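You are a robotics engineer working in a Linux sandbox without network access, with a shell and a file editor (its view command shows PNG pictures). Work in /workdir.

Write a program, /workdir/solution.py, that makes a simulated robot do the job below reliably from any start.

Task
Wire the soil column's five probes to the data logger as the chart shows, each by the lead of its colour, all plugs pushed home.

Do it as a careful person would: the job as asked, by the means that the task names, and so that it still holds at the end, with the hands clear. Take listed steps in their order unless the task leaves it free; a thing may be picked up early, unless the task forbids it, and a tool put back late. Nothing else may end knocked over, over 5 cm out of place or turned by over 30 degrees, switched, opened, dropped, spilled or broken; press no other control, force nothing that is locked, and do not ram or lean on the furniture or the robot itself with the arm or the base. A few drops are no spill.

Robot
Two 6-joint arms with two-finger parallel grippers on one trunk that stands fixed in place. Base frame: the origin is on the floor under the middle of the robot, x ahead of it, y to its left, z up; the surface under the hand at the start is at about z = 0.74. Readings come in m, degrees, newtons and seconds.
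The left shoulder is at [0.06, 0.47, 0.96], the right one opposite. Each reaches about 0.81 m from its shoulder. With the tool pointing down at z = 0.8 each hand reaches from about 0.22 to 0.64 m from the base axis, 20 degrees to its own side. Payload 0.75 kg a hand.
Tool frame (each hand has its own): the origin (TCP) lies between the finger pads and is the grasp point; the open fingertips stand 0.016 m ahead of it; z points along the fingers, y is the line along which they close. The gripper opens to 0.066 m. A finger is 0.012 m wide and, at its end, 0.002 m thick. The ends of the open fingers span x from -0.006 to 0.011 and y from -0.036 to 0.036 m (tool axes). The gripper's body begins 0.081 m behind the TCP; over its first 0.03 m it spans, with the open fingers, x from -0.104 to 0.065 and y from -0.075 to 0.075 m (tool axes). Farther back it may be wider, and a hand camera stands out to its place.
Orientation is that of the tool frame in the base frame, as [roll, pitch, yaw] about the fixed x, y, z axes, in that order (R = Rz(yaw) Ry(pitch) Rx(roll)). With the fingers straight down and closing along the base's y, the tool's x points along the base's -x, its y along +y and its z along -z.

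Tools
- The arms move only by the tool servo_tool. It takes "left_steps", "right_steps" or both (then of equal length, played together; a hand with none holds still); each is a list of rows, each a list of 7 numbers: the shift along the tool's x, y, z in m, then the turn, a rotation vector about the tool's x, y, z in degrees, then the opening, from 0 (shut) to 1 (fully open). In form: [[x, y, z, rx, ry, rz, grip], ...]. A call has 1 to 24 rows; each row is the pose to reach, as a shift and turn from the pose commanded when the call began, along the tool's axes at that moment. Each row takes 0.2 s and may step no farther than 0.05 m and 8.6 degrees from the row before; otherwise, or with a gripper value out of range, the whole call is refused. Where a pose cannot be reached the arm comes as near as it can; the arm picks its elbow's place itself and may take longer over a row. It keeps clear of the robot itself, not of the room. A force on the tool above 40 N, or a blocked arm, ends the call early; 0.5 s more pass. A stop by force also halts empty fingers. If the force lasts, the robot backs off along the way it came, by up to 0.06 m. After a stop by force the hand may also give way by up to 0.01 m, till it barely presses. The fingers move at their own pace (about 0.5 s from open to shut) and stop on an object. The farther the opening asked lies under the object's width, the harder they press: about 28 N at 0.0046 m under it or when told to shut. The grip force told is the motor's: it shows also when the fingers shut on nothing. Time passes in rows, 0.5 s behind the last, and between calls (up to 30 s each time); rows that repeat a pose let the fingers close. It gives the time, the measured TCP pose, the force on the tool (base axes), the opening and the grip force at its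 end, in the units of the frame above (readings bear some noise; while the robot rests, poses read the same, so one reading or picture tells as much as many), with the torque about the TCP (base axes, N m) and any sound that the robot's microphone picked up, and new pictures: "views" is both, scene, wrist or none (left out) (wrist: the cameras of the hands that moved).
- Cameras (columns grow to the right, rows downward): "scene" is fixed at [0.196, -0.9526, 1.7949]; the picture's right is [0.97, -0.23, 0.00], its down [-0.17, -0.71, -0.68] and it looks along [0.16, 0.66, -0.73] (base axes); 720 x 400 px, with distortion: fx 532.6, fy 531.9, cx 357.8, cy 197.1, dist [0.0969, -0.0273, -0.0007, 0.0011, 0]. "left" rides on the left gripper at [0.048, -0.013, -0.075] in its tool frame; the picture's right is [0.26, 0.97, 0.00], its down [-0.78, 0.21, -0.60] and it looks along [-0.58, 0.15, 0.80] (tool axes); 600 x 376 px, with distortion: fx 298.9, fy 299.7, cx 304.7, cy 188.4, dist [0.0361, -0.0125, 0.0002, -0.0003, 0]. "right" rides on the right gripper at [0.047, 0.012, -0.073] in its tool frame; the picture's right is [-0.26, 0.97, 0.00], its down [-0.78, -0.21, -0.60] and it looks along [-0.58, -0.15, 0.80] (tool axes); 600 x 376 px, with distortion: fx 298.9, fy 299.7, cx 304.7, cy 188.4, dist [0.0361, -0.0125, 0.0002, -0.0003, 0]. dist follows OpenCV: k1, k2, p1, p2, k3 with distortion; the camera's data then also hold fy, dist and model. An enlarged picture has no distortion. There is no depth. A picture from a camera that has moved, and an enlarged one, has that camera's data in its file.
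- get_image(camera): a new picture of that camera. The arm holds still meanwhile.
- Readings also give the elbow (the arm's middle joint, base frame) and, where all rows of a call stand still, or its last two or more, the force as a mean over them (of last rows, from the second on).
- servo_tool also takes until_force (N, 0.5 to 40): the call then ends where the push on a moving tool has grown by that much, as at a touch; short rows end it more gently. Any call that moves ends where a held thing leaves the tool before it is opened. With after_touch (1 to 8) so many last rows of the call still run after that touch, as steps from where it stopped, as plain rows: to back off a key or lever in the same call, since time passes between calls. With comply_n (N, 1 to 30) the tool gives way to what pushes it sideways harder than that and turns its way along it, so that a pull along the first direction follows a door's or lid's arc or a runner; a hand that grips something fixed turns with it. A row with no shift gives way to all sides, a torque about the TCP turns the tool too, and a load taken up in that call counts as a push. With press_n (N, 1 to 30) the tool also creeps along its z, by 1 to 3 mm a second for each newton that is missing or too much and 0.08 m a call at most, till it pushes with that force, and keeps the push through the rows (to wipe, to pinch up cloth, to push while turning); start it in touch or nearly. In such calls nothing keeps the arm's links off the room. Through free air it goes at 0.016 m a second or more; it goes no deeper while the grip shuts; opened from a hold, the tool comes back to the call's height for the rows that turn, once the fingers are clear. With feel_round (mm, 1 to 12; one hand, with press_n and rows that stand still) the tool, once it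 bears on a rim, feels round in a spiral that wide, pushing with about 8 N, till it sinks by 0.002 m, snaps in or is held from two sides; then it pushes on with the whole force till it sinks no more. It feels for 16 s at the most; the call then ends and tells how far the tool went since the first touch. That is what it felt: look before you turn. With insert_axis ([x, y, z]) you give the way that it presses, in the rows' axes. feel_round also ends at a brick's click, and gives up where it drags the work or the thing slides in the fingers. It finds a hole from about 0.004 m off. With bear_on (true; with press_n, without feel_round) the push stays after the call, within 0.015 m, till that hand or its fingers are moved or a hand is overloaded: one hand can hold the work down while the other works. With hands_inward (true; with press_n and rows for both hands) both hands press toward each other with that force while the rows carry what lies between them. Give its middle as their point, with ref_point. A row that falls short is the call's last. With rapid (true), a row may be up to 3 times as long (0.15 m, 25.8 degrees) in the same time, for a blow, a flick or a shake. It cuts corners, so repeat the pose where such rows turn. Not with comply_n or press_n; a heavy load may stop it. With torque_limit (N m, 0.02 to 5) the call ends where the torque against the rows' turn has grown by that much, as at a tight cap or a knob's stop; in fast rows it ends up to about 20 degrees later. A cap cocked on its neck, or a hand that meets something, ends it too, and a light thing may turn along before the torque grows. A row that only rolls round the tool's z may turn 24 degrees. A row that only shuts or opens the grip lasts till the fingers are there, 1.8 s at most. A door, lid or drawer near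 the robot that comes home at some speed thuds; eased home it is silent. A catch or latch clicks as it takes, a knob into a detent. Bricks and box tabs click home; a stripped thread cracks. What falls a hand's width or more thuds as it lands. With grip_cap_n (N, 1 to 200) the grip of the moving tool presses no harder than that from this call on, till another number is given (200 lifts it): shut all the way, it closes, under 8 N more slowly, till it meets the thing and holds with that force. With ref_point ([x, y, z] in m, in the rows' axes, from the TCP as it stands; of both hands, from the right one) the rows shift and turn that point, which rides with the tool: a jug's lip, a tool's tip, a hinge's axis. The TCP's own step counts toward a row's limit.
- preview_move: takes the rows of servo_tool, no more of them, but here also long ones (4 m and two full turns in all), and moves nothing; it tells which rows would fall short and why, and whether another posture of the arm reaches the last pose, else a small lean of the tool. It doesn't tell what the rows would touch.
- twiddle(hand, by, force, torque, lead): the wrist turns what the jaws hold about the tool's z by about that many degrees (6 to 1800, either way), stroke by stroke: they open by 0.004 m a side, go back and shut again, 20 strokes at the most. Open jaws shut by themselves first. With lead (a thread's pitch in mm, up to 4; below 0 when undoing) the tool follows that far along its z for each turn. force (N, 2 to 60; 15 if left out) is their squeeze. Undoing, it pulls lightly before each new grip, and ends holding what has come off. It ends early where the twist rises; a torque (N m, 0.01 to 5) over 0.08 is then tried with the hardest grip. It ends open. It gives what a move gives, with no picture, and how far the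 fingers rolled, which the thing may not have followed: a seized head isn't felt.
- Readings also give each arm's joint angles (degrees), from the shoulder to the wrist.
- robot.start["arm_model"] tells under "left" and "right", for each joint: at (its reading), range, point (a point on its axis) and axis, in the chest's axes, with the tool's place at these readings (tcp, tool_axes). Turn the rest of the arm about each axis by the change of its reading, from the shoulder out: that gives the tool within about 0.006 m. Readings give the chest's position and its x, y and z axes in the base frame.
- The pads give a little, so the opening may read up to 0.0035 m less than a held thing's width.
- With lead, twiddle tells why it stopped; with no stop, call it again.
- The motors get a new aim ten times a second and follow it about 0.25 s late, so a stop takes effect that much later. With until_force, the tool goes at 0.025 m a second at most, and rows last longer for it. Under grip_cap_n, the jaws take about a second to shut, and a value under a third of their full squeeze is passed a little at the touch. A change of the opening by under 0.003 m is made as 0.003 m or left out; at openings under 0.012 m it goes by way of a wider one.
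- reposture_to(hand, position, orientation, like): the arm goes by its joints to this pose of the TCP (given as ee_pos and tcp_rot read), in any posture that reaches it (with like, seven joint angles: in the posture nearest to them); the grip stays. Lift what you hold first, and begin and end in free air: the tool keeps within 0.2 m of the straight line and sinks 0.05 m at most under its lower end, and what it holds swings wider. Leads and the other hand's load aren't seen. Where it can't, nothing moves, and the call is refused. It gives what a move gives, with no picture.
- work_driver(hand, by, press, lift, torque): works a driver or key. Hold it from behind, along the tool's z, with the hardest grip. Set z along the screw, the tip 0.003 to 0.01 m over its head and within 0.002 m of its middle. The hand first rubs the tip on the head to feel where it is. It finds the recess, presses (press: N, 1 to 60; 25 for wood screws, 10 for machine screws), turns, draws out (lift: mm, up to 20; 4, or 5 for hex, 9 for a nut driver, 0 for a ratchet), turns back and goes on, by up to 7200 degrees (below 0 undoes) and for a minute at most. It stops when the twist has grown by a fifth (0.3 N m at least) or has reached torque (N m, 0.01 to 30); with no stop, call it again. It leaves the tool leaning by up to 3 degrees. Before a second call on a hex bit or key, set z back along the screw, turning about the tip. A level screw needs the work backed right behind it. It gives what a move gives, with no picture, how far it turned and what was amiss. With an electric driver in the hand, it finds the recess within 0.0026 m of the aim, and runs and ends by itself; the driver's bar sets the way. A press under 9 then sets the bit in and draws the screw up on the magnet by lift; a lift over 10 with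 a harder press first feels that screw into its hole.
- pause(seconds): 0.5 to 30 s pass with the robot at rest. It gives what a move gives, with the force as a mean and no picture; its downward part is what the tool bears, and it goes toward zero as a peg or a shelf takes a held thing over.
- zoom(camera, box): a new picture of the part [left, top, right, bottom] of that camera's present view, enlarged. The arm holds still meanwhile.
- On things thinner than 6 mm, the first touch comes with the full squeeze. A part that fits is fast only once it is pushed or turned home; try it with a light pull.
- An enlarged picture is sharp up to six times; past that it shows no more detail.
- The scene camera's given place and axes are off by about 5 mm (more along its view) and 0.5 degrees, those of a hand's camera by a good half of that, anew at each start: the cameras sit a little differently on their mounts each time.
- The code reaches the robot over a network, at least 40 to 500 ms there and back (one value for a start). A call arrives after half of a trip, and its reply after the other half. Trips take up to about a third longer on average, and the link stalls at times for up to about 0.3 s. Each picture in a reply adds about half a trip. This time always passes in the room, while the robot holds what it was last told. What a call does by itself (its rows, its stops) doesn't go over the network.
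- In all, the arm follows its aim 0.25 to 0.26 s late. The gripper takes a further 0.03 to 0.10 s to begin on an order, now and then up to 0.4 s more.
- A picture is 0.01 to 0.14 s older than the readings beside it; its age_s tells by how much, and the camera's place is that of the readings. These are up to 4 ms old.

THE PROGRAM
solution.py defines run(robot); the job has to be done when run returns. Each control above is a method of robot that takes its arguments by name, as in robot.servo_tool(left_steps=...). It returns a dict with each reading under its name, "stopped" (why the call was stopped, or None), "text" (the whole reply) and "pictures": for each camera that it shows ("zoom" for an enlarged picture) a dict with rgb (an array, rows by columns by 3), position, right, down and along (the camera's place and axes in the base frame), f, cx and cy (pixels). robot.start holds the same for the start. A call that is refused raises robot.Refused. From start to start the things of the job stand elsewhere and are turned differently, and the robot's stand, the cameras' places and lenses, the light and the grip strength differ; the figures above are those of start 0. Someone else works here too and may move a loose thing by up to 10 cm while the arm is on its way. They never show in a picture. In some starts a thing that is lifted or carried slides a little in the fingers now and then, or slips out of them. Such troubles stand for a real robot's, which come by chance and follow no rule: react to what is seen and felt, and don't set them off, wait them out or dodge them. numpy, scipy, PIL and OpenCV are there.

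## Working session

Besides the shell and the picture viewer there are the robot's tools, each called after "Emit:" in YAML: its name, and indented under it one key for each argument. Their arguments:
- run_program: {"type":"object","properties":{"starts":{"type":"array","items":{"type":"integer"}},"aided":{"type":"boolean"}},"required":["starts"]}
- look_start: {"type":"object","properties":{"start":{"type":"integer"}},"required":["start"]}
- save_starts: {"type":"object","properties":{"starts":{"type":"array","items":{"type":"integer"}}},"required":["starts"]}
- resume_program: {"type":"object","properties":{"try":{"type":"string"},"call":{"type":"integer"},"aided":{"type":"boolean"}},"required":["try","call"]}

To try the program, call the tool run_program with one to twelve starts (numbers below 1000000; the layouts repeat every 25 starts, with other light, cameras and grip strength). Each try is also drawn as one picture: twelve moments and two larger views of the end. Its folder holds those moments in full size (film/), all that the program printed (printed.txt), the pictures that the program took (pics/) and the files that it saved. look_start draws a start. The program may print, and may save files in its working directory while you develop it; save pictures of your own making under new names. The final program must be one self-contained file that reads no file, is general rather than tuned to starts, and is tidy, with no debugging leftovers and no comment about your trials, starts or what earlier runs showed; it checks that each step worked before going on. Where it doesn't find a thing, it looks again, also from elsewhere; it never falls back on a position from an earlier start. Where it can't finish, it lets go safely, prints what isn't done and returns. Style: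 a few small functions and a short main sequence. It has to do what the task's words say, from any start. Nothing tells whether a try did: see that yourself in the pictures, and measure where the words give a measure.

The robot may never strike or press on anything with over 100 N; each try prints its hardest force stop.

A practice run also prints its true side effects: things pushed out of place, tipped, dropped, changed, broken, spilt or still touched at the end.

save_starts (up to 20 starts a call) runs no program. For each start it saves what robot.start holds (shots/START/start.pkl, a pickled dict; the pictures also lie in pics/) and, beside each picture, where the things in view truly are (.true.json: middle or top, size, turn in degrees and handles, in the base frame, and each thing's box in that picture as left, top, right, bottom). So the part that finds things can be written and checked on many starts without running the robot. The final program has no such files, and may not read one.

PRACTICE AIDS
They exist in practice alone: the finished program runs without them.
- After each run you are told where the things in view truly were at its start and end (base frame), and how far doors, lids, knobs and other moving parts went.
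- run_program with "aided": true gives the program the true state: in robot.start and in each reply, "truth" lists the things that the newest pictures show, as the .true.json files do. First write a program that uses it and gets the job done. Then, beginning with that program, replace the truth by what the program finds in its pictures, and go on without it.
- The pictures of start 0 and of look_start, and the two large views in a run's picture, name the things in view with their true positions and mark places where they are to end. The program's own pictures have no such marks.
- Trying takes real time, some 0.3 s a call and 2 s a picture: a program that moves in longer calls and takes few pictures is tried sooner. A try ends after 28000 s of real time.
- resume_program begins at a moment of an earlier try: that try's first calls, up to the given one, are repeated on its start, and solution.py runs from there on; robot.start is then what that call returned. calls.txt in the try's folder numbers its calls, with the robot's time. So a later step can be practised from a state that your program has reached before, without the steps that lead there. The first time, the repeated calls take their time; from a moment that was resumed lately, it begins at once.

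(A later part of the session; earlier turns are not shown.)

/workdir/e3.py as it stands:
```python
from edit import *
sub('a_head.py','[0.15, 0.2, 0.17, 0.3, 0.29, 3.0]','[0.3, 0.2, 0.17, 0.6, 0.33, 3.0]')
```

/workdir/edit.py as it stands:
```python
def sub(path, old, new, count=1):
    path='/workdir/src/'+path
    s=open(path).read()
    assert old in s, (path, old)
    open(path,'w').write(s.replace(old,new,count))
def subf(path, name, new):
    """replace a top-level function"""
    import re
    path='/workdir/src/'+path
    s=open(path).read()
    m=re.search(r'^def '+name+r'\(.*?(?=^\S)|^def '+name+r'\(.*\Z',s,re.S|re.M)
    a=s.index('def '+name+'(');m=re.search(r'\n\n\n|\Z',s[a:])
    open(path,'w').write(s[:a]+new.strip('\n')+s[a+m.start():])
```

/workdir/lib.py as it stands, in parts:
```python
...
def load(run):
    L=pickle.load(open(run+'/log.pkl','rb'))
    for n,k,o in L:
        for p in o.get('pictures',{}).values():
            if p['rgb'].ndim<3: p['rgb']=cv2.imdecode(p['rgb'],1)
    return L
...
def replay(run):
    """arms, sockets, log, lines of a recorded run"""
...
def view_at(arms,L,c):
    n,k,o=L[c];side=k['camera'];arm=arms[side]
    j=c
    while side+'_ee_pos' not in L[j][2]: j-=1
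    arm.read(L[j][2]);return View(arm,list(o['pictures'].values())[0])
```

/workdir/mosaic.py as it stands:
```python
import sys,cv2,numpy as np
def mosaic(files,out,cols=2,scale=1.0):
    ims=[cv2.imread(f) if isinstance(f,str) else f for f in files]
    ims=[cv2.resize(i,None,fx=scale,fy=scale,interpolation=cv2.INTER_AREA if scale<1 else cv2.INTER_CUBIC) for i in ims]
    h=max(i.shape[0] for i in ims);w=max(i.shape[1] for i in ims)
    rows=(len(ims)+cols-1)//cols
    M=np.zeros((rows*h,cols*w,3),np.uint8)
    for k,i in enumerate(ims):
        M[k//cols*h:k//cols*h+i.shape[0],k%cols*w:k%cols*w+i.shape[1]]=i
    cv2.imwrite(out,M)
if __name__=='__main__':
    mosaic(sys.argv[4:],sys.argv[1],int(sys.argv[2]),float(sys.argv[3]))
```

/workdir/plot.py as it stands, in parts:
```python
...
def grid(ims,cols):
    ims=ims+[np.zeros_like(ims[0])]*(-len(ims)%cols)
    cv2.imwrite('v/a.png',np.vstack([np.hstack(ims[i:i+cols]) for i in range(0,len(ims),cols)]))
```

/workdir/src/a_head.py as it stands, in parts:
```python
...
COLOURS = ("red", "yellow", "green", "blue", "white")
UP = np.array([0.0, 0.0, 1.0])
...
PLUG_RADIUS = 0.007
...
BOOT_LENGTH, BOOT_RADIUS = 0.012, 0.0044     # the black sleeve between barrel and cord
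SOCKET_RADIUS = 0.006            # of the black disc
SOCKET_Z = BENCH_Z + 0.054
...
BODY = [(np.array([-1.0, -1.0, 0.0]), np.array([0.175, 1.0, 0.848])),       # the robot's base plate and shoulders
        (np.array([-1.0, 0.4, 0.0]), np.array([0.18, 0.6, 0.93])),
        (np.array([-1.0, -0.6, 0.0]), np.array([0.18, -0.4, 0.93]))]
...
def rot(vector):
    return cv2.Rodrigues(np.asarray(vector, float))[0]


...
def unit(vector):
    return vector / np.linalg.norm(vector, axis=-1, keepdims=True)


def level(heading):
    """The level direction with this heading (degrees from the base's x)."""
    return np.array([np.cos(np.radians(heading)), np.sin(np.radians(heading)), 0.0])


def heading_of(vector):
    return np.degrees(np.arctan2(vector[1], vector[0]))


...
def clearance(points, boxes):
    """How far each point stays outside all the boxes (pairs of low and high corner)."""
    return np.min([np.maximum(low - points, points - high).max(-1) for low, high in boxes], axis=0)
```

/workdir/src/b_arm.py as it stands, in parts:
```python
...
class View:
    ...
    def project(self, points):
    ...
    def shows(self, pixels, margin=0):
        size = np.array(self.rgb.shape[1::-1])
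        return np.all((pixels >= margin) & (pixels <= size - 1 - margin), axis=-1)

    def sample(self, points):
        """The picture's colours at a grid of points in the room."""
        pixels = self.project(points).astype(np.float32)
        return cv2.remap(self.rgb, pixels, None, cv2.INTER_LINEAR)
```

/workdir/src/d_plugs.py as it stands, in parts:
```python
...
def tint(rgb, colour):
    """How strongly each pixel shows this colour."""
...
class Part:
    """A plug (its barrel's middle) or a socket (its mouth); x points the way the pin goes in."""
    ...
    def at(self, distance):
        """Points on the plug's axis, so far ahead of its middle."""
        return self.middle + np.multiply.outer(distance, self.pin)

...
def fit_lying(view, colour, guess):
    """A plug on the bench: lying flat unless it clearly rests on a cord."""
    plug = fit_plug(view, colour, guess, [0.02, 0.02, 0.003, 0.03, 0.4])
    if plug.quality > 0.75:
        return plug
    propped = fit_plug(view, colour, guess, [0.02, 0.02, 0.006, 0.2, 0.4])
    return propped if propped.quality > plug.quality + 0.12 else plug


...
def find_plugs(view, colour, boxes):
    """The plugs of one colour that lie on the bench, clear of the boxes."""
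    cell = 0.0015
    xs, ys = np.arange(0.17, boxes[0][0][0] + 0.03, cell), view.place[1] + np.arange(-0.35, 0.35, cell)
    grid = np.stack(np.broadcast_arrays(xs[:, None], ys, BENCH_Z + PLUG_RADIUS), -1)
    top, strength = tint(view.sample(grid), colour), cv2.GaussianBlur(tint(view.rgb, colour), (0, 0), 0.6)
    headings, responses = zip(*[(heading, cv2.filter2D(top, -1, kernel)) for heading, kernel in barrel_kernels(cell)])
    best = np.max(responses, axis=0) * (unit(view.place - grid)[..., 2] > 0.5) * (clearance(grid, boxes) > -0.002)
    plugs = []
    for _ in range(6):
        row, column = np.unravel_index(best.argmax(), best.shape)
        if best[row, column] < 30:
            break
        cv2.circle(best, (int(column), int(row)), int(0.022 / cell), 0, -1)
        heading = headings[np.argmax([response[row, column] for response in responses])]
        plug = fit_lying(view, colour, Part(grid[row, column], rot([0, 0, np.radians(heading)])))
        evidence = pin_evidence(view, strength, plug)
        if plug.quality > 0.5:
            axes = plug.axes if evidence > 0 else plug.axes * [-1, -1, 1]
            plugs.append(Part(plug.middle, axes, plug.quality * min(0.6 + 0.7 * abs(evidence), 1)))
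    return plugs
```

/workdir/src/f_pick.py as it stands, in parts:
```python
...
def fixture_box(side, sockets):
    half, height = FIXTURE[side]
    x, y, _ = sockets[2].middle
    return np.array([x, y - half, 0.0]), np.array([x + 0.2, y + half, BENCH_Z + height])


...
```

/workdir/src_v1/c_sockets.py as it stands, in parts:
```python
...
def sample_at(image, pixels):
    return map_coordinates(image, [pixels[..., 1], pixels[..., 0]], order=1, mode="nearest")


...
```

```bash
cd /workdir && grep -v " to \[" runs/023_start13/out.txt | awk '/right cal/{print} /== right/{f=1} f' | grep -vE "socket|close|hover" | awk '/push/{n++; if(n<9||n%4==0||/SNAP/)print; next}{n=0;print}' | cut -c1-105 | head -120
```

```text
right cal [-0.    0.42 -0.14  0.78 -0.83 -4.21] [-2.8  0.8  1.2] [0.07 0.06 0.12] [ 0.5914 -0.1872  0.792
== right yellow 429 [ 0.5251 -0.3013  0.745 ] -79 1.0
  plan (0, 0, 15, 10, 0.028)
  grip 0.0125 [-0.0019 -0.0021  0.0135] [-4.9 -2.8  3. ]
   held 454 [-2.1 -0.1 14.3] tilt 13.7 yaw -0.9 0.72 
  roll 30
   held 461 [-1.7 -0.3 14.7] tilt 20.6 yaw -2.3 0.72 
   held 466 [-0.8 -0.8 16.4] tilt 31.2 yaw -5.0 0.64 
   tip [-0.9  0.3  4.7]
   push 470 3.0 [ 3.1 -2.   4.7] [-11.2  -4.8   5. ] None   plain
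   push 471 3.0 [4.5 0.4 0.6] [-13.5  -5.3   3.7] None   plain
   push 472 3.0 [ 4.9  1.  -0.5] [-13.4  -4.5   3.3] None   plain
   push 473 5.0 [ 4.9  1.  -0.7] [-14.1  -3.3   2.5] None   plain
   push 474 7.0 [ 5.   1.2 -0.8] [-12.4  -1.3   2.2] None   plain
   push 475 10.0 [ 5.1  1.2 -0.9] [-16.1  -1.2   2.5] None   plain
   push 476 13.0 [ 5.2  1.  -1. ] [-17.9  -1.7  -0.6] None   plain
   push 477 13.0 [ 5.4  0.2 -1.3] [-12.5   2.4   0. ] None   yaw+
   push 481 13.0 [ 5.7 -0.3 -2.1] [-14.6   0.6   1.3] None   yaw-
   push 485 13.0 [ 6.9 -1.4 -2.5] [-11.5   2.   -3.3] None   z+
   push 489 17.0 [25.6 -2.   7.4] [-18.9  -2.2   5.2] None   z-
TROUBLE 493 the place is out of reach
== right white 508 [ 0.5187 -0.2035  0.7464] -86 1.0
  plan (0, 0, 15, 5, 0.028)
  grip 0.0127 [-0.0003  0.0012  0.0118] [7.5 5.7 1.1]
   held 533 [-0.9  0.1 12.5] tilt 13.3 yaw -0.6 0.64 
  roll 15
   held 540 [-0.9  0.1 12.5] tilt 13.3 yaw -0.6 0.64 KEPT 0.55
   held 546 [-0.9  0.1 12.5] tilt 13.3 yaw -0.6 0.64 KEPT 0.48
   tip [-1.9 -0.2 -0.6]
   push 550 3.0 [ 1.5 -1.7  0.4] [-9.3 -3.6  1.6] None   plain
   push 551 3.0 [ 3.8 -0.4  0.6] [-11.4  -4.1   2.1] None   plain
   push 552 3.0 [ 5.4 -0.2  0.5] [-13.5  -5.9   2.6] None   plain
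   push 553 3.0 [ 6.6 -0.4  0.7] [-8.  -3.6  3.1] None   plain
   push 554 6.0 [ 8.8 -0.1  0.7] [-14.6  -4.8   2.3] None   plain
   push 555 6.0 [ 9.7 -0.   0.1] [-17.8  -7.    4.2] None   plain
   push 556 9.0 [10.4  0.2 -0.2] [-22.2  -7.6   4. ] None   plain
   push 557 12.0 [10.5  0.2 -0.2] [-21.4  -5.6   2.6] None   plain
   push 561 12.0 [13.5  0.7 -2.1] [-21.5  -5.    2.2] None   yaw-
   push 563 12.0 [17.7  0.4 -2.4] [-4.2  2.   6.1] None SNAP  z+
   seat 569 [-0.5 -0.7 -0.7 -0.5 -0.2] 1.0
== right green 570 [ 0.3069 -0.3819  0.7455] -93 0.86
  plan (0, 0, 15, 0, 0.028)
  grip 0.0127 [-0.0016  0.0049  0.0115] [-5.5  4.7 16.3]
   held 593 [-1.8 -0.1 12.4] tilt 12.3 yaw -0.8 0.7 
  roll 0
   held 598 [-1.3 -0.1 11.7] tilt 13.6 yaw -1.1 0.78 
   held 603 [-1.3  0.1 11.8] tilt 14.0 yaw -1.1 0.78 
   tip [-3.1 -0.7 -1.8]
   push 607 3.0 [-1.8 -1.9 -2.3] [-8.3 -3.8  2.1] None   plain
   push 608 3.0 [-0.7 -1.9 -1.2] [-8.  -3.9  0.5] None   plain
   push 609 5.0 [ 1.2 -1.6  0.6] [-10.7  -3.2   1.8] None   plain
   push 610 5.0 [3.3 0.1 0.5] [-8.6 -4.4  0.6] None   plain
   push 611 5.0 [4.4 0.2 0.3] [-11.6  -5.8   2.4] None   plain
   push 612 7.0 [4.9 0.1 0.4] [-11.2  -3.5   2.3] None   plain
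   push 613 9.0 [ 5.8 -0.   0.4] [-15.2  -4.2   2.2] None   plain
   push 614 12.0 [8.1 0.1 0.6] [-12.5  -2.5  -0.8] None   plain
   push 618 12.0 [10.7  0.2 -0.1] [-21.5  -6.5   4.2] None   pit+
   push 622 12.0 [12.  -0.2 -2.7] [-17.9  -4.8   4.7] None   z+
   push 626 12.0 [13.7  0.1 -2.5] [-18.6  -5.3   1.6] None   plain
   push 630 12.0 [13.8 -0.1 -2.3] [-16.9  -4.2   4.9] None   z-
   push 634 12.0 [14.3  0.  -2.8] [-16.2  -2.2  -2. ] None   y+
   push 636 16.0 [17.6  0.1 -4. ] [-2.4  5.   7.6] None SNAP  plain
   seat 642 [0.  0.  0.  0.3 0.8] 0.98
== right blue 643 [ 0.4334 -0.3859  0.7455] -93 0.88
  plan (0, 0, 15, 0, 0.028)
  grip 0.0127 [-0.0022  0.0024  0.0118] [-4.1  1.  11.6]
   held 667 [-2.8 -0.  12. ] tilt 13.7 yaw -1.1 0.72 
  roll 0
   held 673 [-2.8 -0.  12. ] tilt 13.7 yaw -1.1 0.72 KEPT 0.67
   held 679 [-2.5  0.2 11.7] tilt 13.9 yaw -1.0 0.77 
   tip [ 0.4  1.1 -0.1]
   push 683 3.0 [ 3.  -0.2  0.7] [-9.1 -3.   1. ] None   plain
   push 684 3.0 [ 4.7 -0.1  0.5] [-11.8  -2.6   1.2] None   plain
   push 685 3.0 [ 5.6 -0.1  0.3] [-12.9  -4.4   2.6] None   plain
   push 686 6.0 [7.1 0.1 0.4] [-11.1  -2.5   0.5] None   plain
   push 687 6.0 [ 8.9 -0.   0.5] [-15.   -3.6   1.5] None   plain
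   push 688 6.0 [9.7 0.1 0.5] [-18.7  -5.3   3.8] None   plain
   push 689 9.0 [10.4  0.   0.2] [-16.1  -2.6   3.1] None   plain
   push 690 12.0 [11.2  0.1 -0.1] [-24.3  -4.2   4. ] None   plain
   push 692 12.0 [15.1  0.1  0.1] [-16.5  -0.9   1. ] None SNAP  y+
   seat 699 [-0.2 -0.5 -0.2  0.   0.3] 0.99
== right red 700 [ 0.3573 -0.1804  0.7458] -138 1.0
  plan (0, 0, 15, 15, 0.028)
  grip 0.0125 [-0.0013  0.0001  0.0143] [-3.8 -4.8  1.4]
   held 731 [-1.3  0.3 14.1] tilt 15.7 yaw 0.3 0.67 
  roll 20
   held 736 [-1.4  0.3 14.3] tilt 15.4 yaw -0.0 0.7 
   held 742 [-1.2  0.4 14. ] tilt 15.0 yaw 0.1 0.7 
   tip [-1.1 -0.1 -0.7]
   push 746 3.0 [ 1.8 -0.6  0.7] [-9.3 -4.2  0.2] None   plain
   push 747 3.0 [3.9 0.2 0.9] [-11.9  -5.5   1.7] None   plain
   push 748 3.0 [5.1 0.3 0.6] [-14.8  -7.1   3.3] None   plain
   push 749 3.0 [6.8 0.5 0.8] [-11.7  -4.8   3.3] None   plain
   push 750 3.0 [8.4 0.4 0.7] [-14.4  -5.9   4.5] None   plain
   push 751 3.0 [8.8 0.6 0.3] [-16.9  -6.1   4.9] None   plain
   push 752 6.0 [9.4 0.6 0.2] [-17.7  -6.5   3.8] None   plain
   push 753 9.0 [10.   0.9 -0.3] [-22.7  -8.7   4.7] None   plain
   push 757 12.0 [13.3  1.5 -1.8] [-18.6  -5.9  -0.4] None   y-
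   push 761 12.0 [13.6  1.3 -2. ] [-19.8  -3.   -0.5] None   z+
   push 765 16.0 [14.7  2.1 -3.1] [-18.3  -0.7   0.9] None   yaw-
   push 769 16.0 [19.1  2.  -3.2] [-9.8  5.   7.2] None   pit-
   push 773 16.0 [18.8  1.6 -2.7] [-16.6   0.3  -1.9] None   z+
   push 777 20.0 [20.9  1.9 -3.9] [-19.7   3.4   2.7] None   y+
   push 781 20.0 [21.5  1.8 -2.6] [-29.1  -1.1  -3.8] None   yaw-
   push 785 24.0 [22.8  1.5 -3.2] [-9.5  8.3  3.6] None   pit-
   push 789 24.0 [22.3  1.2 -3.1] [-18.8   5.1   3.7] None   z+
   push 793 24.0 [23.1  1.2 -3.8] [-18.8   3.9   3.7] None   yaw+
   held 806 [ 3.5 -0.6 11.5] tilt 23.7 yaw -3.2 0.7 
  roll 10
   held 811 [ 3.5 -0.6 11.5] tilt 23.7 yaw -3.2 0.7 KEPT 0.61
   held 816 [ 3.5 -0.6 11.5] tilt 23.7 yaw -3.2 0.7 KEPT 0.62
   tip [-1.5 -0.4 -0.5]
   push 820 3.0 [ 2.  -1.9  1.4] [-8.4 -4.6  1.4] None   plain
   push 821 3.0 [ 5.5 -1.   0.3] [-8.4 -4.5  1.1] None   plain
   push 822 3.0 [ 7.7 -0.6  0.2] [-10.7  -5.4   2.5] None   plain
   push 823 3.0 [ 7.9  0.2 -0.9] [-14.5  -7.7   2.9] None   plain
   push 824 6.0 [ 7.9  0.7 -1.5] [-16.9  -7.    2. ] None   plain
   push 825 9.0 [ 7.9  0.8 -1.6] [-12.7  -2.4   1.5] None   plain
   push 826 12.0 [ 8.   0.7 -1.6] [-18.1  -3.9   0.1] None   plain
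   push 827 12.0 [ 9.4  1.  -4. ] [-5.6  3.8  1.6] None   pit-
```

```bash
cd /workdir && python - <<'EOF'
from lib import *
L=load('runs/023_start6');ims=[]
for c,box in ((441,(240,180,480,330)),(449,(150,0,450,188)),(457,(150,0,450,188)),(467,None),(476,None),(481,None)):
    im=list(L[c][2]['pictures'].values())[0]['rgb'][...,::-1]
    if box: im=im[box[1]:box[3],box[0]:box[2]]
    im=cv2.resize(im,(600,376),interpolation=cv2.INTER_CUBIC);cv2.putText(im,str(c),(5,25),0,0.8,(0,255,255),2);ims.append(im)
mosaic(ims,'v/a.png',3,0.7)
EOF
```

```text
(no output)
```

View /workdir/v/a.png

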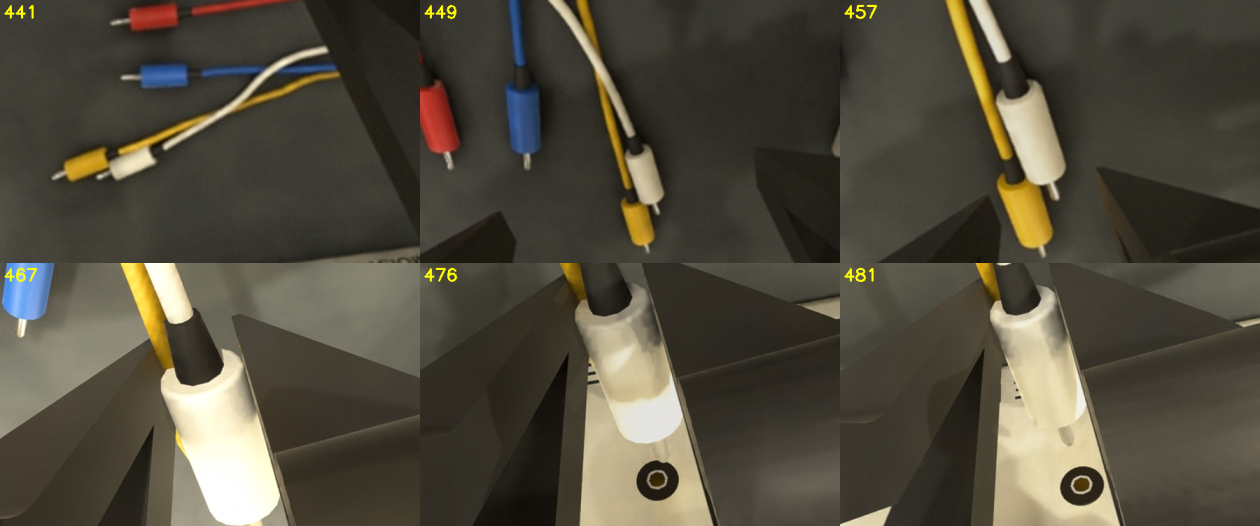

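```bash
cd /workdir && cat > e4.py <<'EOF'
from edit import *
sub('d_plugs.py','''    return propped if propped.quality > plug.quality + 0.12 else plug''','''    clearer = propped.quality > plug.quality + 0.12
    return propped if clearer and propped.middle[2] > min(guess.middle[2], plug.middle[2]) - 0.002 else plug''')
sub('d_plugs.py','''    """The plugs of one colour that lie on the bench, clear of the boxes."""''','''    """The plugs of one colour that lie on the bench, neither in nor behind one of the boxes."""''')
sub('d_plugs.py','''    best = np.max(responses, axis=0) * (unit(view.place - grid)[..., 2] > 0.5) * (clearance(grid, boxes) > -0.002)
''','''    back = unit(view.place - grid)
    free = np.minimum(clearance(grid, boxes[:2]), clearance(grid + back * (SOCKET_Z - grid[..., 2:]) / back[..., 2:], boxes))
    best = np.max(responses, axis=0) * (back[..., 2] > 0.5) * (free > -0.002)
''')
open('/workdir/src/d_plugs.py','a').write('''def crowding(view, colour, part):
    """How much of the place where the fingers would close on this plug or cord is taken by other leads."""
    along, across = np.meshgrid(np.linspace(-0.01, 0.01, 9), np.linspace(-0.015, 0.015, 31))
    rgb = view.sample(part.middle + np.stack([along, across], -1) @ part.axes[:, :2].T)
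    limits = {other: 45 for other in COLOURS} | {"white": 1.6 * np.median(tint(view.rgb, "white")) + 50}
    taken = np.any([tint(rgb, other) > limits[other] for other in COLOURS if other != colour], axis=0)
    return np.mean(taken & (tint(rgb, colour) < limits[colour]))


def trace_cord(view, colour, plug):
    """Places on a plug's cord, a centimetre apart, as far as the picture shows it."""
    strength = cv2.GaussianBlur(tint(view.rgb, colour), (0, 0), 1.0)
    bright = sample_at(strength, view.project(plug.at(np.linspace(-0.01, 0.01, 5)))).mean()
    dull = np.median(strength) if colour == "white" else 0
    place, heading, cord = plug.at(-0.027) - (PLUG_RADIUS - CORD_RADIUS) * UP, heading_of(plug.pin), []
    while len(cord) < 18:
        ways = [(place + shift * level(heading + 90), heading + turn)
                for shift in (0, -0.001, 0.001, -0.002, 0.002) for turn in range(-32, 33, 4)]
        lines = np.array([start - np.outer(np.linspace(0.002, 0.02, 10), level(way)) for start, way in ways])
        pixels = view.project(lines)
        scores = (sample_at(strength, pixels) * view.shows(pixels)).mean(1)
        if scores.max() - dull < 0.3 * (bright - dull):
            break
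        place, heading = lines[scores.argmax(), 4], ways[scores.argmax()][1]
        cord.append(Part(place, rot([0, 0, np.radians(heading)])))
    return cord


''')
sub('a_head.py','SOCKET_RADIUS =','CORD_RADIUS = 0.0022\nSOCKET_RADIUS =')
EOF
python e4.py; tail -c 200 src/d_plugs.py | od -c | tail -3; cat > t38.py <<'EOF'
import lib,sys
from lib import *
lib.say=lambda *a:None
ims=[];C=[]
for run in sys.argv[1:]:
    arms,socks,L,lines=replay('runs/'+run)
    boxes=[fixture_box(s,[socks[s][c] for c in (COLOURS if s=='left' else ('yellow','red','white','green','blue'))]) for s in ('left','right')]+BODY
    for l in lines:
        w=l.split()
        if l.startswith('=='):col=w[2]
        if w and w[0]=='close' and len(w)>3:
            v=view_at(arms,L,int(w[1]));P=find_plugs(v,col,boxes)
            if not P: print('none',run,l);continue
            p=max(P,key=lambda p:p.quality);cord=trace_cord(v,col,p);c=crowding(v,col,p);C.append(c)
            im=np.ascontiguousarray(v.rgb[...,::-1])
            for q in cord: cv2.circle(im,tuple(v.project(q.middle).astype(int)),3,(255,0,255) if crowding(v,col,q)>0.03 else (255,255,0),-1)
            cv2.putText(im,'%s %s %.2f'%(w[1],col,c),(100,215),0,0.8,(0,255,255),2);ims.append((c,im[:230,100:500]))
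print(np.sort(C).round(2))
ims.sort(key=lambda t:-t[0])
mosaic([i for c,i in ims[:24]],'v/a.png',4,0.8)
EOF
time python t38.py 023_start6 023_start13 023_start7 023_start9
```

```text
0000260   )   ]   )   )   )  \n                   r   e   t   u   r   n
0000300       c   o   r   d  \n  \n  \n
0000310
[0.   0.   0.   0.   0.   0.   0.   0.   0.   0.   0.   0.   0.   0.   0.   0.   0.   0.   0.   0.   0.   0.   0.   0.   0.   0.   0.   0.   0.   0.   0.   0.   0.   0.   0.   0.   0.   0.   0.
 0.   0.   0.   0.   0.01 0.01 0.03 0.07 0.09 0.11 0.13 0.14 0.15 0.45]
real	0m21.246s
user	0m20.102s
sys	0m0.492s
```

View /workdir/v/a.png

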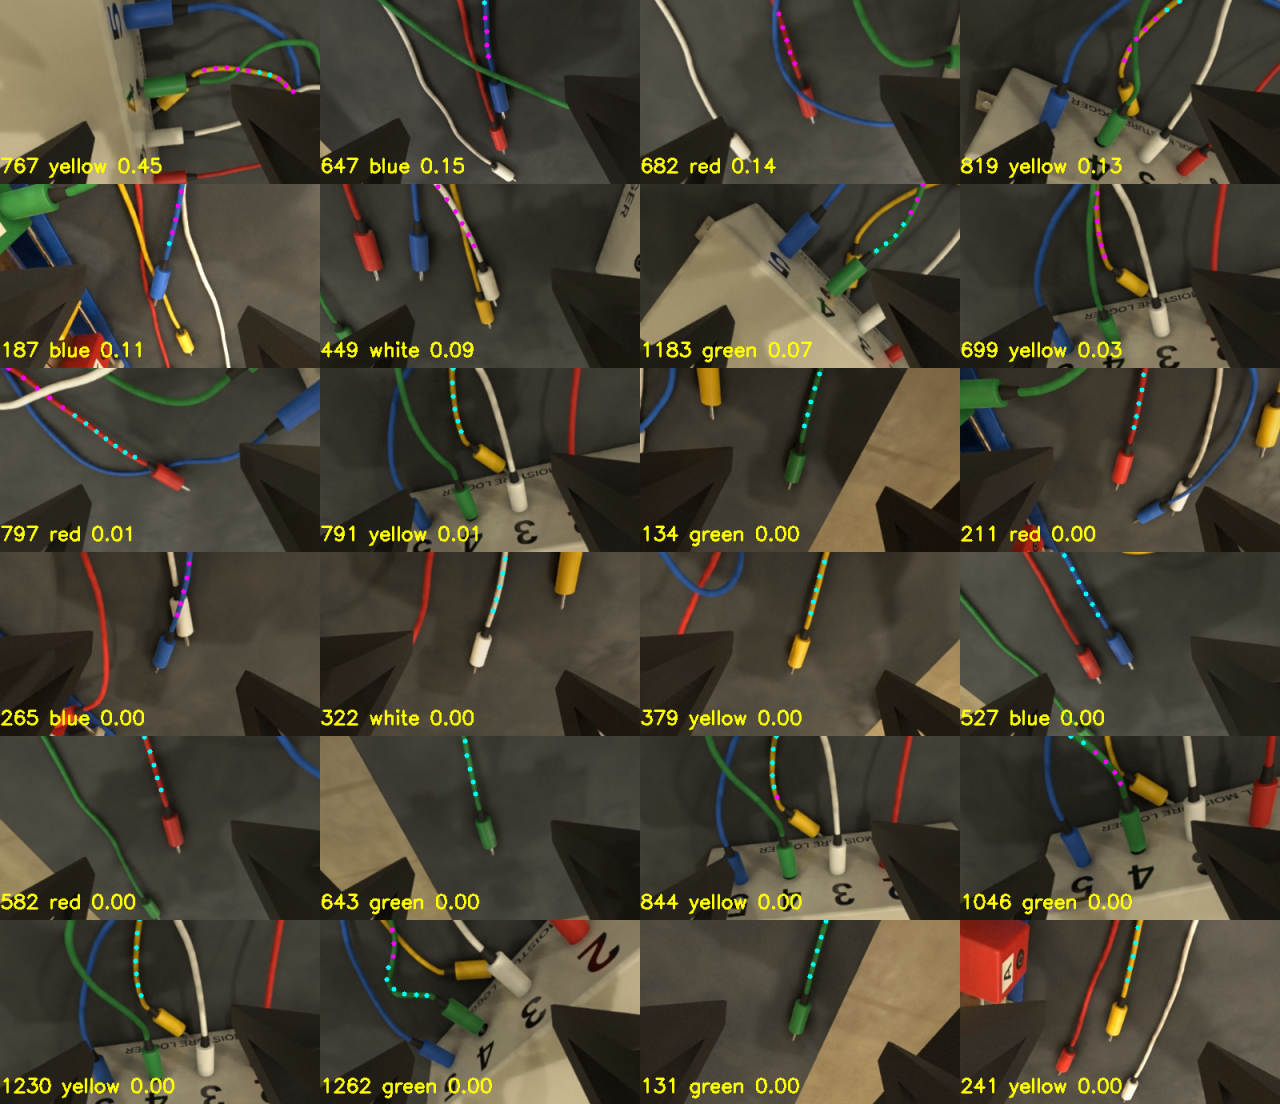

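```bash
cd /workdir && wc -l src/*.py && cat src/a_head.py src/b_arm.py
```

```text
   93 src/a_head.py
  221 src/b_arm.py
  173 src/c_sockets.py
  194 src/d_plugs.py
   78 src/e_chart.py
  157 src/f_pick.py
  161 src/g_insert.py
  114 src/h_main.py
   29 src/z_debug.py
 1220 total
"""Wire the soil column's probes to the data logger, as the wall chart shows.

The left hand serves the probes and the right hand the logger.  Each hand first
calibrates itself on its row of sockets; then it takes one plug at a time from
the bench, measures it in the fingers and pushes it home.
"""
from collections import namedtuple
from copy import copy
from itertools import combinations, product

import cv2
import numpy as np
from scipy.ndimage import map_coordinates
from scipy.optimize import least_squares, linear_sum_assignment
from scipy.spatial.transform import Rotation

COLOURS = ("red", "yellow", "green", "blue", "white")
UP = np.array([0.0, 0.0, 1.0])
BENCH_Z = 0.74

# Sizes of the parts, in m.
PLUG_RADIUS = 0.007
PLUG_HALF = 0.0155               # half the length of the coloured barrel
PLUG_TIP = 0.029                 # from the barrel's middle to the pin's tip
BOOT_LENGTH, BOOT_RADIUS = 0.012, 0.0044     # the black sleeve between barrel and cord
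CORD_RADIUS = 0.0022
SOCKET_RADIUS = 0.006            # of the black disc
SOCKET_Z = BENCH_Z + 0.054
SOCKET_PITCH = {"left": 0.070, "right": 0.045}
FIXTURE = {"left": (0.25, 0.095), "right": (0.13, 0.103)}      # half width and height
ROW_Y = {"left": 0.22, "right": -0.15}      # where each hand begins to look for its sockets

# The robot.
JOINTS = [0, 1, 3, 4, 5, 6]
PLAY = np.radians([0.15, 0.85, 0.45, 0.2, 0.33, 0.2])   # lag of each joint by friction
SOFTNESS = np.radians([0.3, 0.2, 0.17, 0.6, 0.33, 3.0])     # how far each joint gives per N m
JOINT_STEP = np.array([0.1, 0.08, 0.08, 0.14, 0.14, 0.14])   # rad in one row, at most
FULL_OPENING = 0.066
FINGERTIP = 0.016
FINGER_CORNERS = np.array([[0.007, -0.0335, FINGERTIP], [0.007, 0.0335, FINGERTIP]])
HOLD = np.array([-0.0015, 0.0, 0.012])   # where the barrel's middle lies between the fingers
BODY = [(np.array([-1.0, -1.0, 0.0]), np.array([0.175, 1.0, 0.848])),       # the robot's base plate and shoulders
        (np.array([-1.0, 0.4, 0.0]), np.array([0.18, 0.6, 0.93])),
        (np.array([-1.0, -0.6, 0.0]), np.array([0.18, -0.4, 0.93]))]
HELD_WIDTH = 0.0127
HOME_DEPTH = 0.015               # of the pin's tip in the socket
HOME_GAP = 0.0025                # a plug that seems to stand off by more is not home
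DROOP = 0.0012                   # a pin lies this far under its socket's middle
SAFE_Z = 0.88                    # above it the fingers clear everything on the bench
REACH_Y = {"left": 0.05, "right": -0.15}     # how far to its own side a hand's plugs lie at least
NEAR_EDGE = 0.26                 # a plug this far before the sockets is near the bench's edge
ATTEMPTS = 6                     # for one plug in one round
ROUNDS = 3


class Trouble(Exception):
    """A step did not work."""


# ---------------------------------------------------------------- geometry

def rot(vector):
    return cv2.Rodrigues(np.asarray(vector, float))[0]


def rotvec(matrix):
    return Rotation.from_matrix(matrix).as_rotvec()


def unit(vector):
    return vector / np.linalg.norm(vector, axis=-1, keepdims=True)


def level(heading):
    """The level direction with this heading (degrees from the base's x)."""
    return np.array([np.cos(np.radians(heading)), np.sin(np.radians(heading)), 0.0])


def heading_of(vector):
    return np.degrees(np.arctan2(vector[1], vector[0]))


def tool_axes(heading, tilt, roll=0.0):
    """Fingers down, tilted towards the heading and then rolled about it (degrees)."""
    heading, tilt, roll = np.radians([heading, tilt, roll])
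    return rot([0, 0, heading]) @ rot([roll, 0, 0]) @ rot([0, -tilt, 0]) @ np.diag([-1.0, 1.0, -1.0])


def clearance(points, boxes):
    """How far each point stays outside all the boxes (pairs of low and high corner)."""
    return np.min([np.maximum(low - points, points - high).max(-1) for low, high in boxes], axis=0)


# ---------------------------------------------------------------- arm and camera

class Arm:
    """One arm.  Poses are those of the real fingers: the readings plus the calibration."""

    def __init__(self, robot, side):
        self.robot, self.side = robot, side
        self.sign = 1 if side == "left" else -1
        model, chest = robot.start["arm_model"][side], np.array(robot.start["chest position"])
        self.axes = unit(np.array(model["axis"])[JOINTS])
        self.points = np.array(model["point"])[JOINTS] + chest
        self.zero = np.radians(model["at"])[JOINTS]
        self.limits = np.radians(model["range"])[JOINTS]
        self.tcp = np.array(model["tcp"]) + chest
        self.tcp_axes = Rotation.from_matrix(np.array(model["tool_axes"]).T).as_matrix()
        self.errors = np.zeros(12)   # joint offsets, camera's shift (tool axes) and turn (own axes)
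        self.play = np.zeros(6)      # how far the command leads each joint
        self.opening = FULL_OPENING
        self.still = True
        self.view = None             # the last whole picture
        self.read(robot.start)

    def forward(self, joints):
        """Place, axes and Jacobian of the TCP."""
        turn, shift, axes, points = np.eye(3), np.zeros(3), [], []
        for axis, point, angle in zip(self.axes, self.points, joints - self.zero):
            axes.append(turn @ axis)
            points.append(turn @ point + shift)
            step = rot(axis * angle)
            shift, turn = turn @ (point - step @ point) + shift, turn @ step
        place, axes = turn @ self.tcp + shift, np.array(axes)
        return place, turn @ self.tcp_axes, np.vstack([np.cross(axes, place - points).T, axes.T])

    def inverse(self, place, axes, joints):
        """The joint angles near the given ones that reach a pose, or None."""
        for _ in range(40):
            now, now_axes, jacobian = self.forward(joints)
            miss = np.r_[place - now, rotvec(axes @ now_axes.T)]
            if np.abs(miss).max() < 2e-5:
                return joints
            step = np.linalg.solve(jacobian.T @ jacobian + 1e-6 * np.eye(6), jacobian.T @ miss)
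            joints = joints + step * min(1.0, 0.4 / np.abs(step).max())
        return None

    def posture(self, place, axes):
        """Readings at which the fingers have this pose, elbow up and wrist bent down, or None."""
        joints = self.inverse(place, axes, self.zero)
        if joints is None:
            return None
        if joints[4] < 0:
            joints = joints * [1, 1, 1, 1, -1, 1] + [0, 0, 0, np.pi, 0, np.pi]
        joints = (joints - self.errors[:6] + np.pi) % (2 * np.pi) - np.pi
        return joints if self.room(joints) > 0 else None

    def room(self, joints):
        """Degrees to spare before a joint's limit, the stretched elbow or the straight wrist."""
        spare = np.degrees(np.minimum(joints - self.limits[:, 0], self.limits[:, 1] - joints))
        return min(spare.min() - 3, np.degrees(joints[2]) - 12, np.degrees(joints[4]) - 6)

    def reaches(self, poses, room=3):
        """Whether the arm can go through these poses, without coming near a limit or swinging round."""
        postures = []
        for place, axes in poses:
            postures.append(self.posture(place, axes))
            if postures[-1] is None or self.room(postures[-1]) < room:
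                return False
        return np.ptp(postures, axis=0).max() < 1.2

    def may_go(self, poses):
        """Whether the robot would let the hand go through these poses."""
        rows = self.rows([self.posture(place, axes) for place, axes in poses])
        return "fall short" not in self.robot.preview_move(**{self.side + "_steps": rows})["text"]

    def read(self, reply):
        angles = np.radians(reply[self.side + "_joint angles"])[JOINTS]
        axes = Rotation.from_euler("xyz", reply[self.side + "_tcp_rot"], degrees=True).as_matrix()
        joints = self.inverse(np.array(reply[self.side + "_ee_pos"]), axes, angles)
        self.joints = angles if joints is None or np.abs(joints - angles).max() > 0.02 else joints
        self.force = np.array(reply[self.side + "_ft_force"])  # DEBUG
        self.width = reply[self.side + "_width"]

    def pose(self):
        return self.forward(self.joints + self.errors[:6])[:2]

    def rows(self, commands):
        """Rows for servo_tool that lead through these commanded joint angles."""
        origin, frame, _ = self.forward(self.joints + self.play)
        rows = []
        for command in commands:
            place, axes, _ = self.forward(command)
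            row = np.r_[(place - origin) @ frame, np.degrees(rotvec(frame.T @ axes)), self.opening / FULL_OPENING]
            rows.append(row)
        if np.linalg.norm(rows[0][:3]) > 0.04 or np.linalg.norm(rows[0][3:6]) > 7:
            rows.insert(0, np.r_[rows[0][:6] / 2, rows[0][6]])
        return np.array(rows).tolist()

    def send(self, commands):
        try:
            reply = self.robot.servo_tool(**{self.side + "_steps": self.rows(commands)})
        except self.robot.Refused as refusal:
            raise Trouble(f"a move was refused: {refusal}")
        self.read(reply)
        self.play = np.zeros(6) if reply["stopped"] else commands[-1] - self.joints
        self.still = False
        return reply

    def move(self, place, axes=None, step=0.035):
        """Go smoothly to a pose by the joints, leading each by its play."""
        goal = self.posture(np.asarray(place, float), self.pose()[1] if axes is None else axes)
        if goal is None:
            raise Trouble("the place is out of reach")
        start, way = self.joints, goal - self.joints
        play = np.where(np.abs(way) > 3e-4, PLAY * np.sign(way), self.play)
        speeds = np.abs([self.forward(start + way * part)[2] @ way for part in (0, 0.5, 1)])
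        count = int(max(np.linalg.norm(speeds[:, :3], axis=1).max() / step,
                        np.linalg.norm(speeds[:, 3:], axis=1).max() / 0.11, (np.abs(way) / JOINT_STEP).max())) + 1
        steps = np.convolve(np.ones(count), np.ones(3 if count > 1 and step > 0.02 else 1))
        commands = start + play + np.outer(np.cumsum(steps) / steps.sum(), way)
        for first in range(0, len(commands), 23):
            reply = self.send(commands[first:first + 23])
            self.play = np.clip(self.play, -PLAY, PLAY)
            trace(self, place, axes, reply)
            if reply["stopped"]:
                raise Trouble(f"the {self.side} arm was stopped")

    def press(self, place, axes, force):
        """Lean into a pose close by with this force, leading the soft joints so that the hand doesn't sag."""
        goal = self.posture(place, axes)
        if goal is None:
            raise Trouble("the place is out of reach")
        jacobian = self.forward(goal)[2]
        onward = np.linalg.solve(jacobian, np.r_[force, 0, 0, 0])
        return self.send([goal + PLAY * np.sign(onward) + SOFTNESS * (force @ jacobian[:3])])

    def rest(self):
        """Wait until the arm has stopped swinging."""
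        for _ in range(6):
            if self.still:
                break
            before = self.joints
            self.read(self.robot.pause(seconds=0.5))
            self.play = self.play + before - self.joints
            self.still = np.abs(self.joints - before).max() < 0.001

    def grip(self, opening):
        self.opening = opening
        if self.send([self.joints + self.play])["stopped"]:      # a stop halts the fingers, too
            self.send([self.joints])

    def look(self):
        self.rest()
        self.view = View(self, self.robot.get_image(camera=self.side)["pictures"][self.side])
        return self.view

    def zoom(self, points, margin=25):
        """An enlarged picture of these points."""
        self.rest()
        wide = copy(self.view)
        wide.joints = self.joints
        wide.update(self.errors)
        pixels, size = wide.project(points), np.array(wide.rgb.shape[1::-1])
        half = size / 2 * min(((np.ptp(pixels, axis=0) + 2 * margin) / size).max(), 1)
        middle = np.clip((pixels.min(0) + pixels.max(0)) / 2, half, size - half)
        box = [int(edge) for edge in np.r_[middle - half, middle + half]]
        return View(self, self.robot.zoom(camera=self.side, box=box)["pictures"]["zoom"])

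    def look_from(self, place, axes):
        self.move(place, axes)
        return self.look()


class View:
    """A picture from a hand's camera, with the camera's calibrated pose."""

    def __init__(self, arm, picture):
        self.arm, self.joints, self.rgb = arm, arm.joints, np.ascontiguousarray(picture["rgb"])
        self.focal = np.array([picture["f"], picture.get("fy", picture["f"])])
        self.middle = np.array([picture["cx"], picture["cy"]])
        self.dist = np.array(picture.get("dist", np.zeros(5)), float)
        place, axes, _ = arm.forward(self.joints)
        camera = Rotation.from_matrix(np.array([picture["right"], picture["down"], picture["along"]]).T)
        self.mount = (np.array(picture["position"]) - place) @ axes, axes.T @ camera.as_matrix()
        self.update(arm.errors)

    def update(self, errors):
        self.hand = self.arm.forward(self.joints + errors[:6])[:2]
        self.place = self.hand[0] + self.hand[1] @ (self.mount[0] + errors[6:9])
        self.axes = self.hand[1] @ self.mount[1] @ rot(errors[9:])

    def project(self, points):
        x, y, depth = np.moveaxis((points - self.place) @ self.axes, -1, 0)
        depth = np.maximum(depth, 1e-3)
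        x, y = x / depth, y / depth
        square = np.minimum(x * x + y * y, 2.0)
        k1, k2, p1, p2 = self.dist[:4]
        scale = 1 + k1 * square + k2 * square ** 2
        bent = [x * scale + 2 * p1 * x * y + p2 * (square + 2 * x * x),
                y * scale + 2 * p2 * x * y + p1 * (square + 2 * y * y)]
        return np.stack(bent, -1) * self.focal + self.middle

    def rays(self, pixels):
        """Directions through these pixels, scaled to unit depth."""
        flat = (np.reshape(pixels, (-1, 1, 2)) - self.middle) / self.focal
        flat = cv2.undistortPoints(flat, np.eye(3), self.dist).reshape(-1, 2)
        return np.c_[flat, np.ones(len(flat))] @ self.axes.T

    def on_level(self, pixels, height):
        """Where the rays through these pixels meet a level plane."""
        rays = self.rays(pixels)
        return self.place + rays * (height - self.place[2]) / np.minimum(rays[:, 2:], -0.05)

    def shows(self, pixels, margin=0):
        size = np.array(self.rgb.shape[1::-1])
        return np.all((pixels >= margin) & (pixels <= size - 1 - margin), axis=-1)

    def sample(self, points):
        """The picture's colours at a grid of points in the room."""
        pixels = self.project(points).astype(np.float32)
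        return cv2.remap(self.rgb, pixels, None, cv2.INTER_LINEAR)
```

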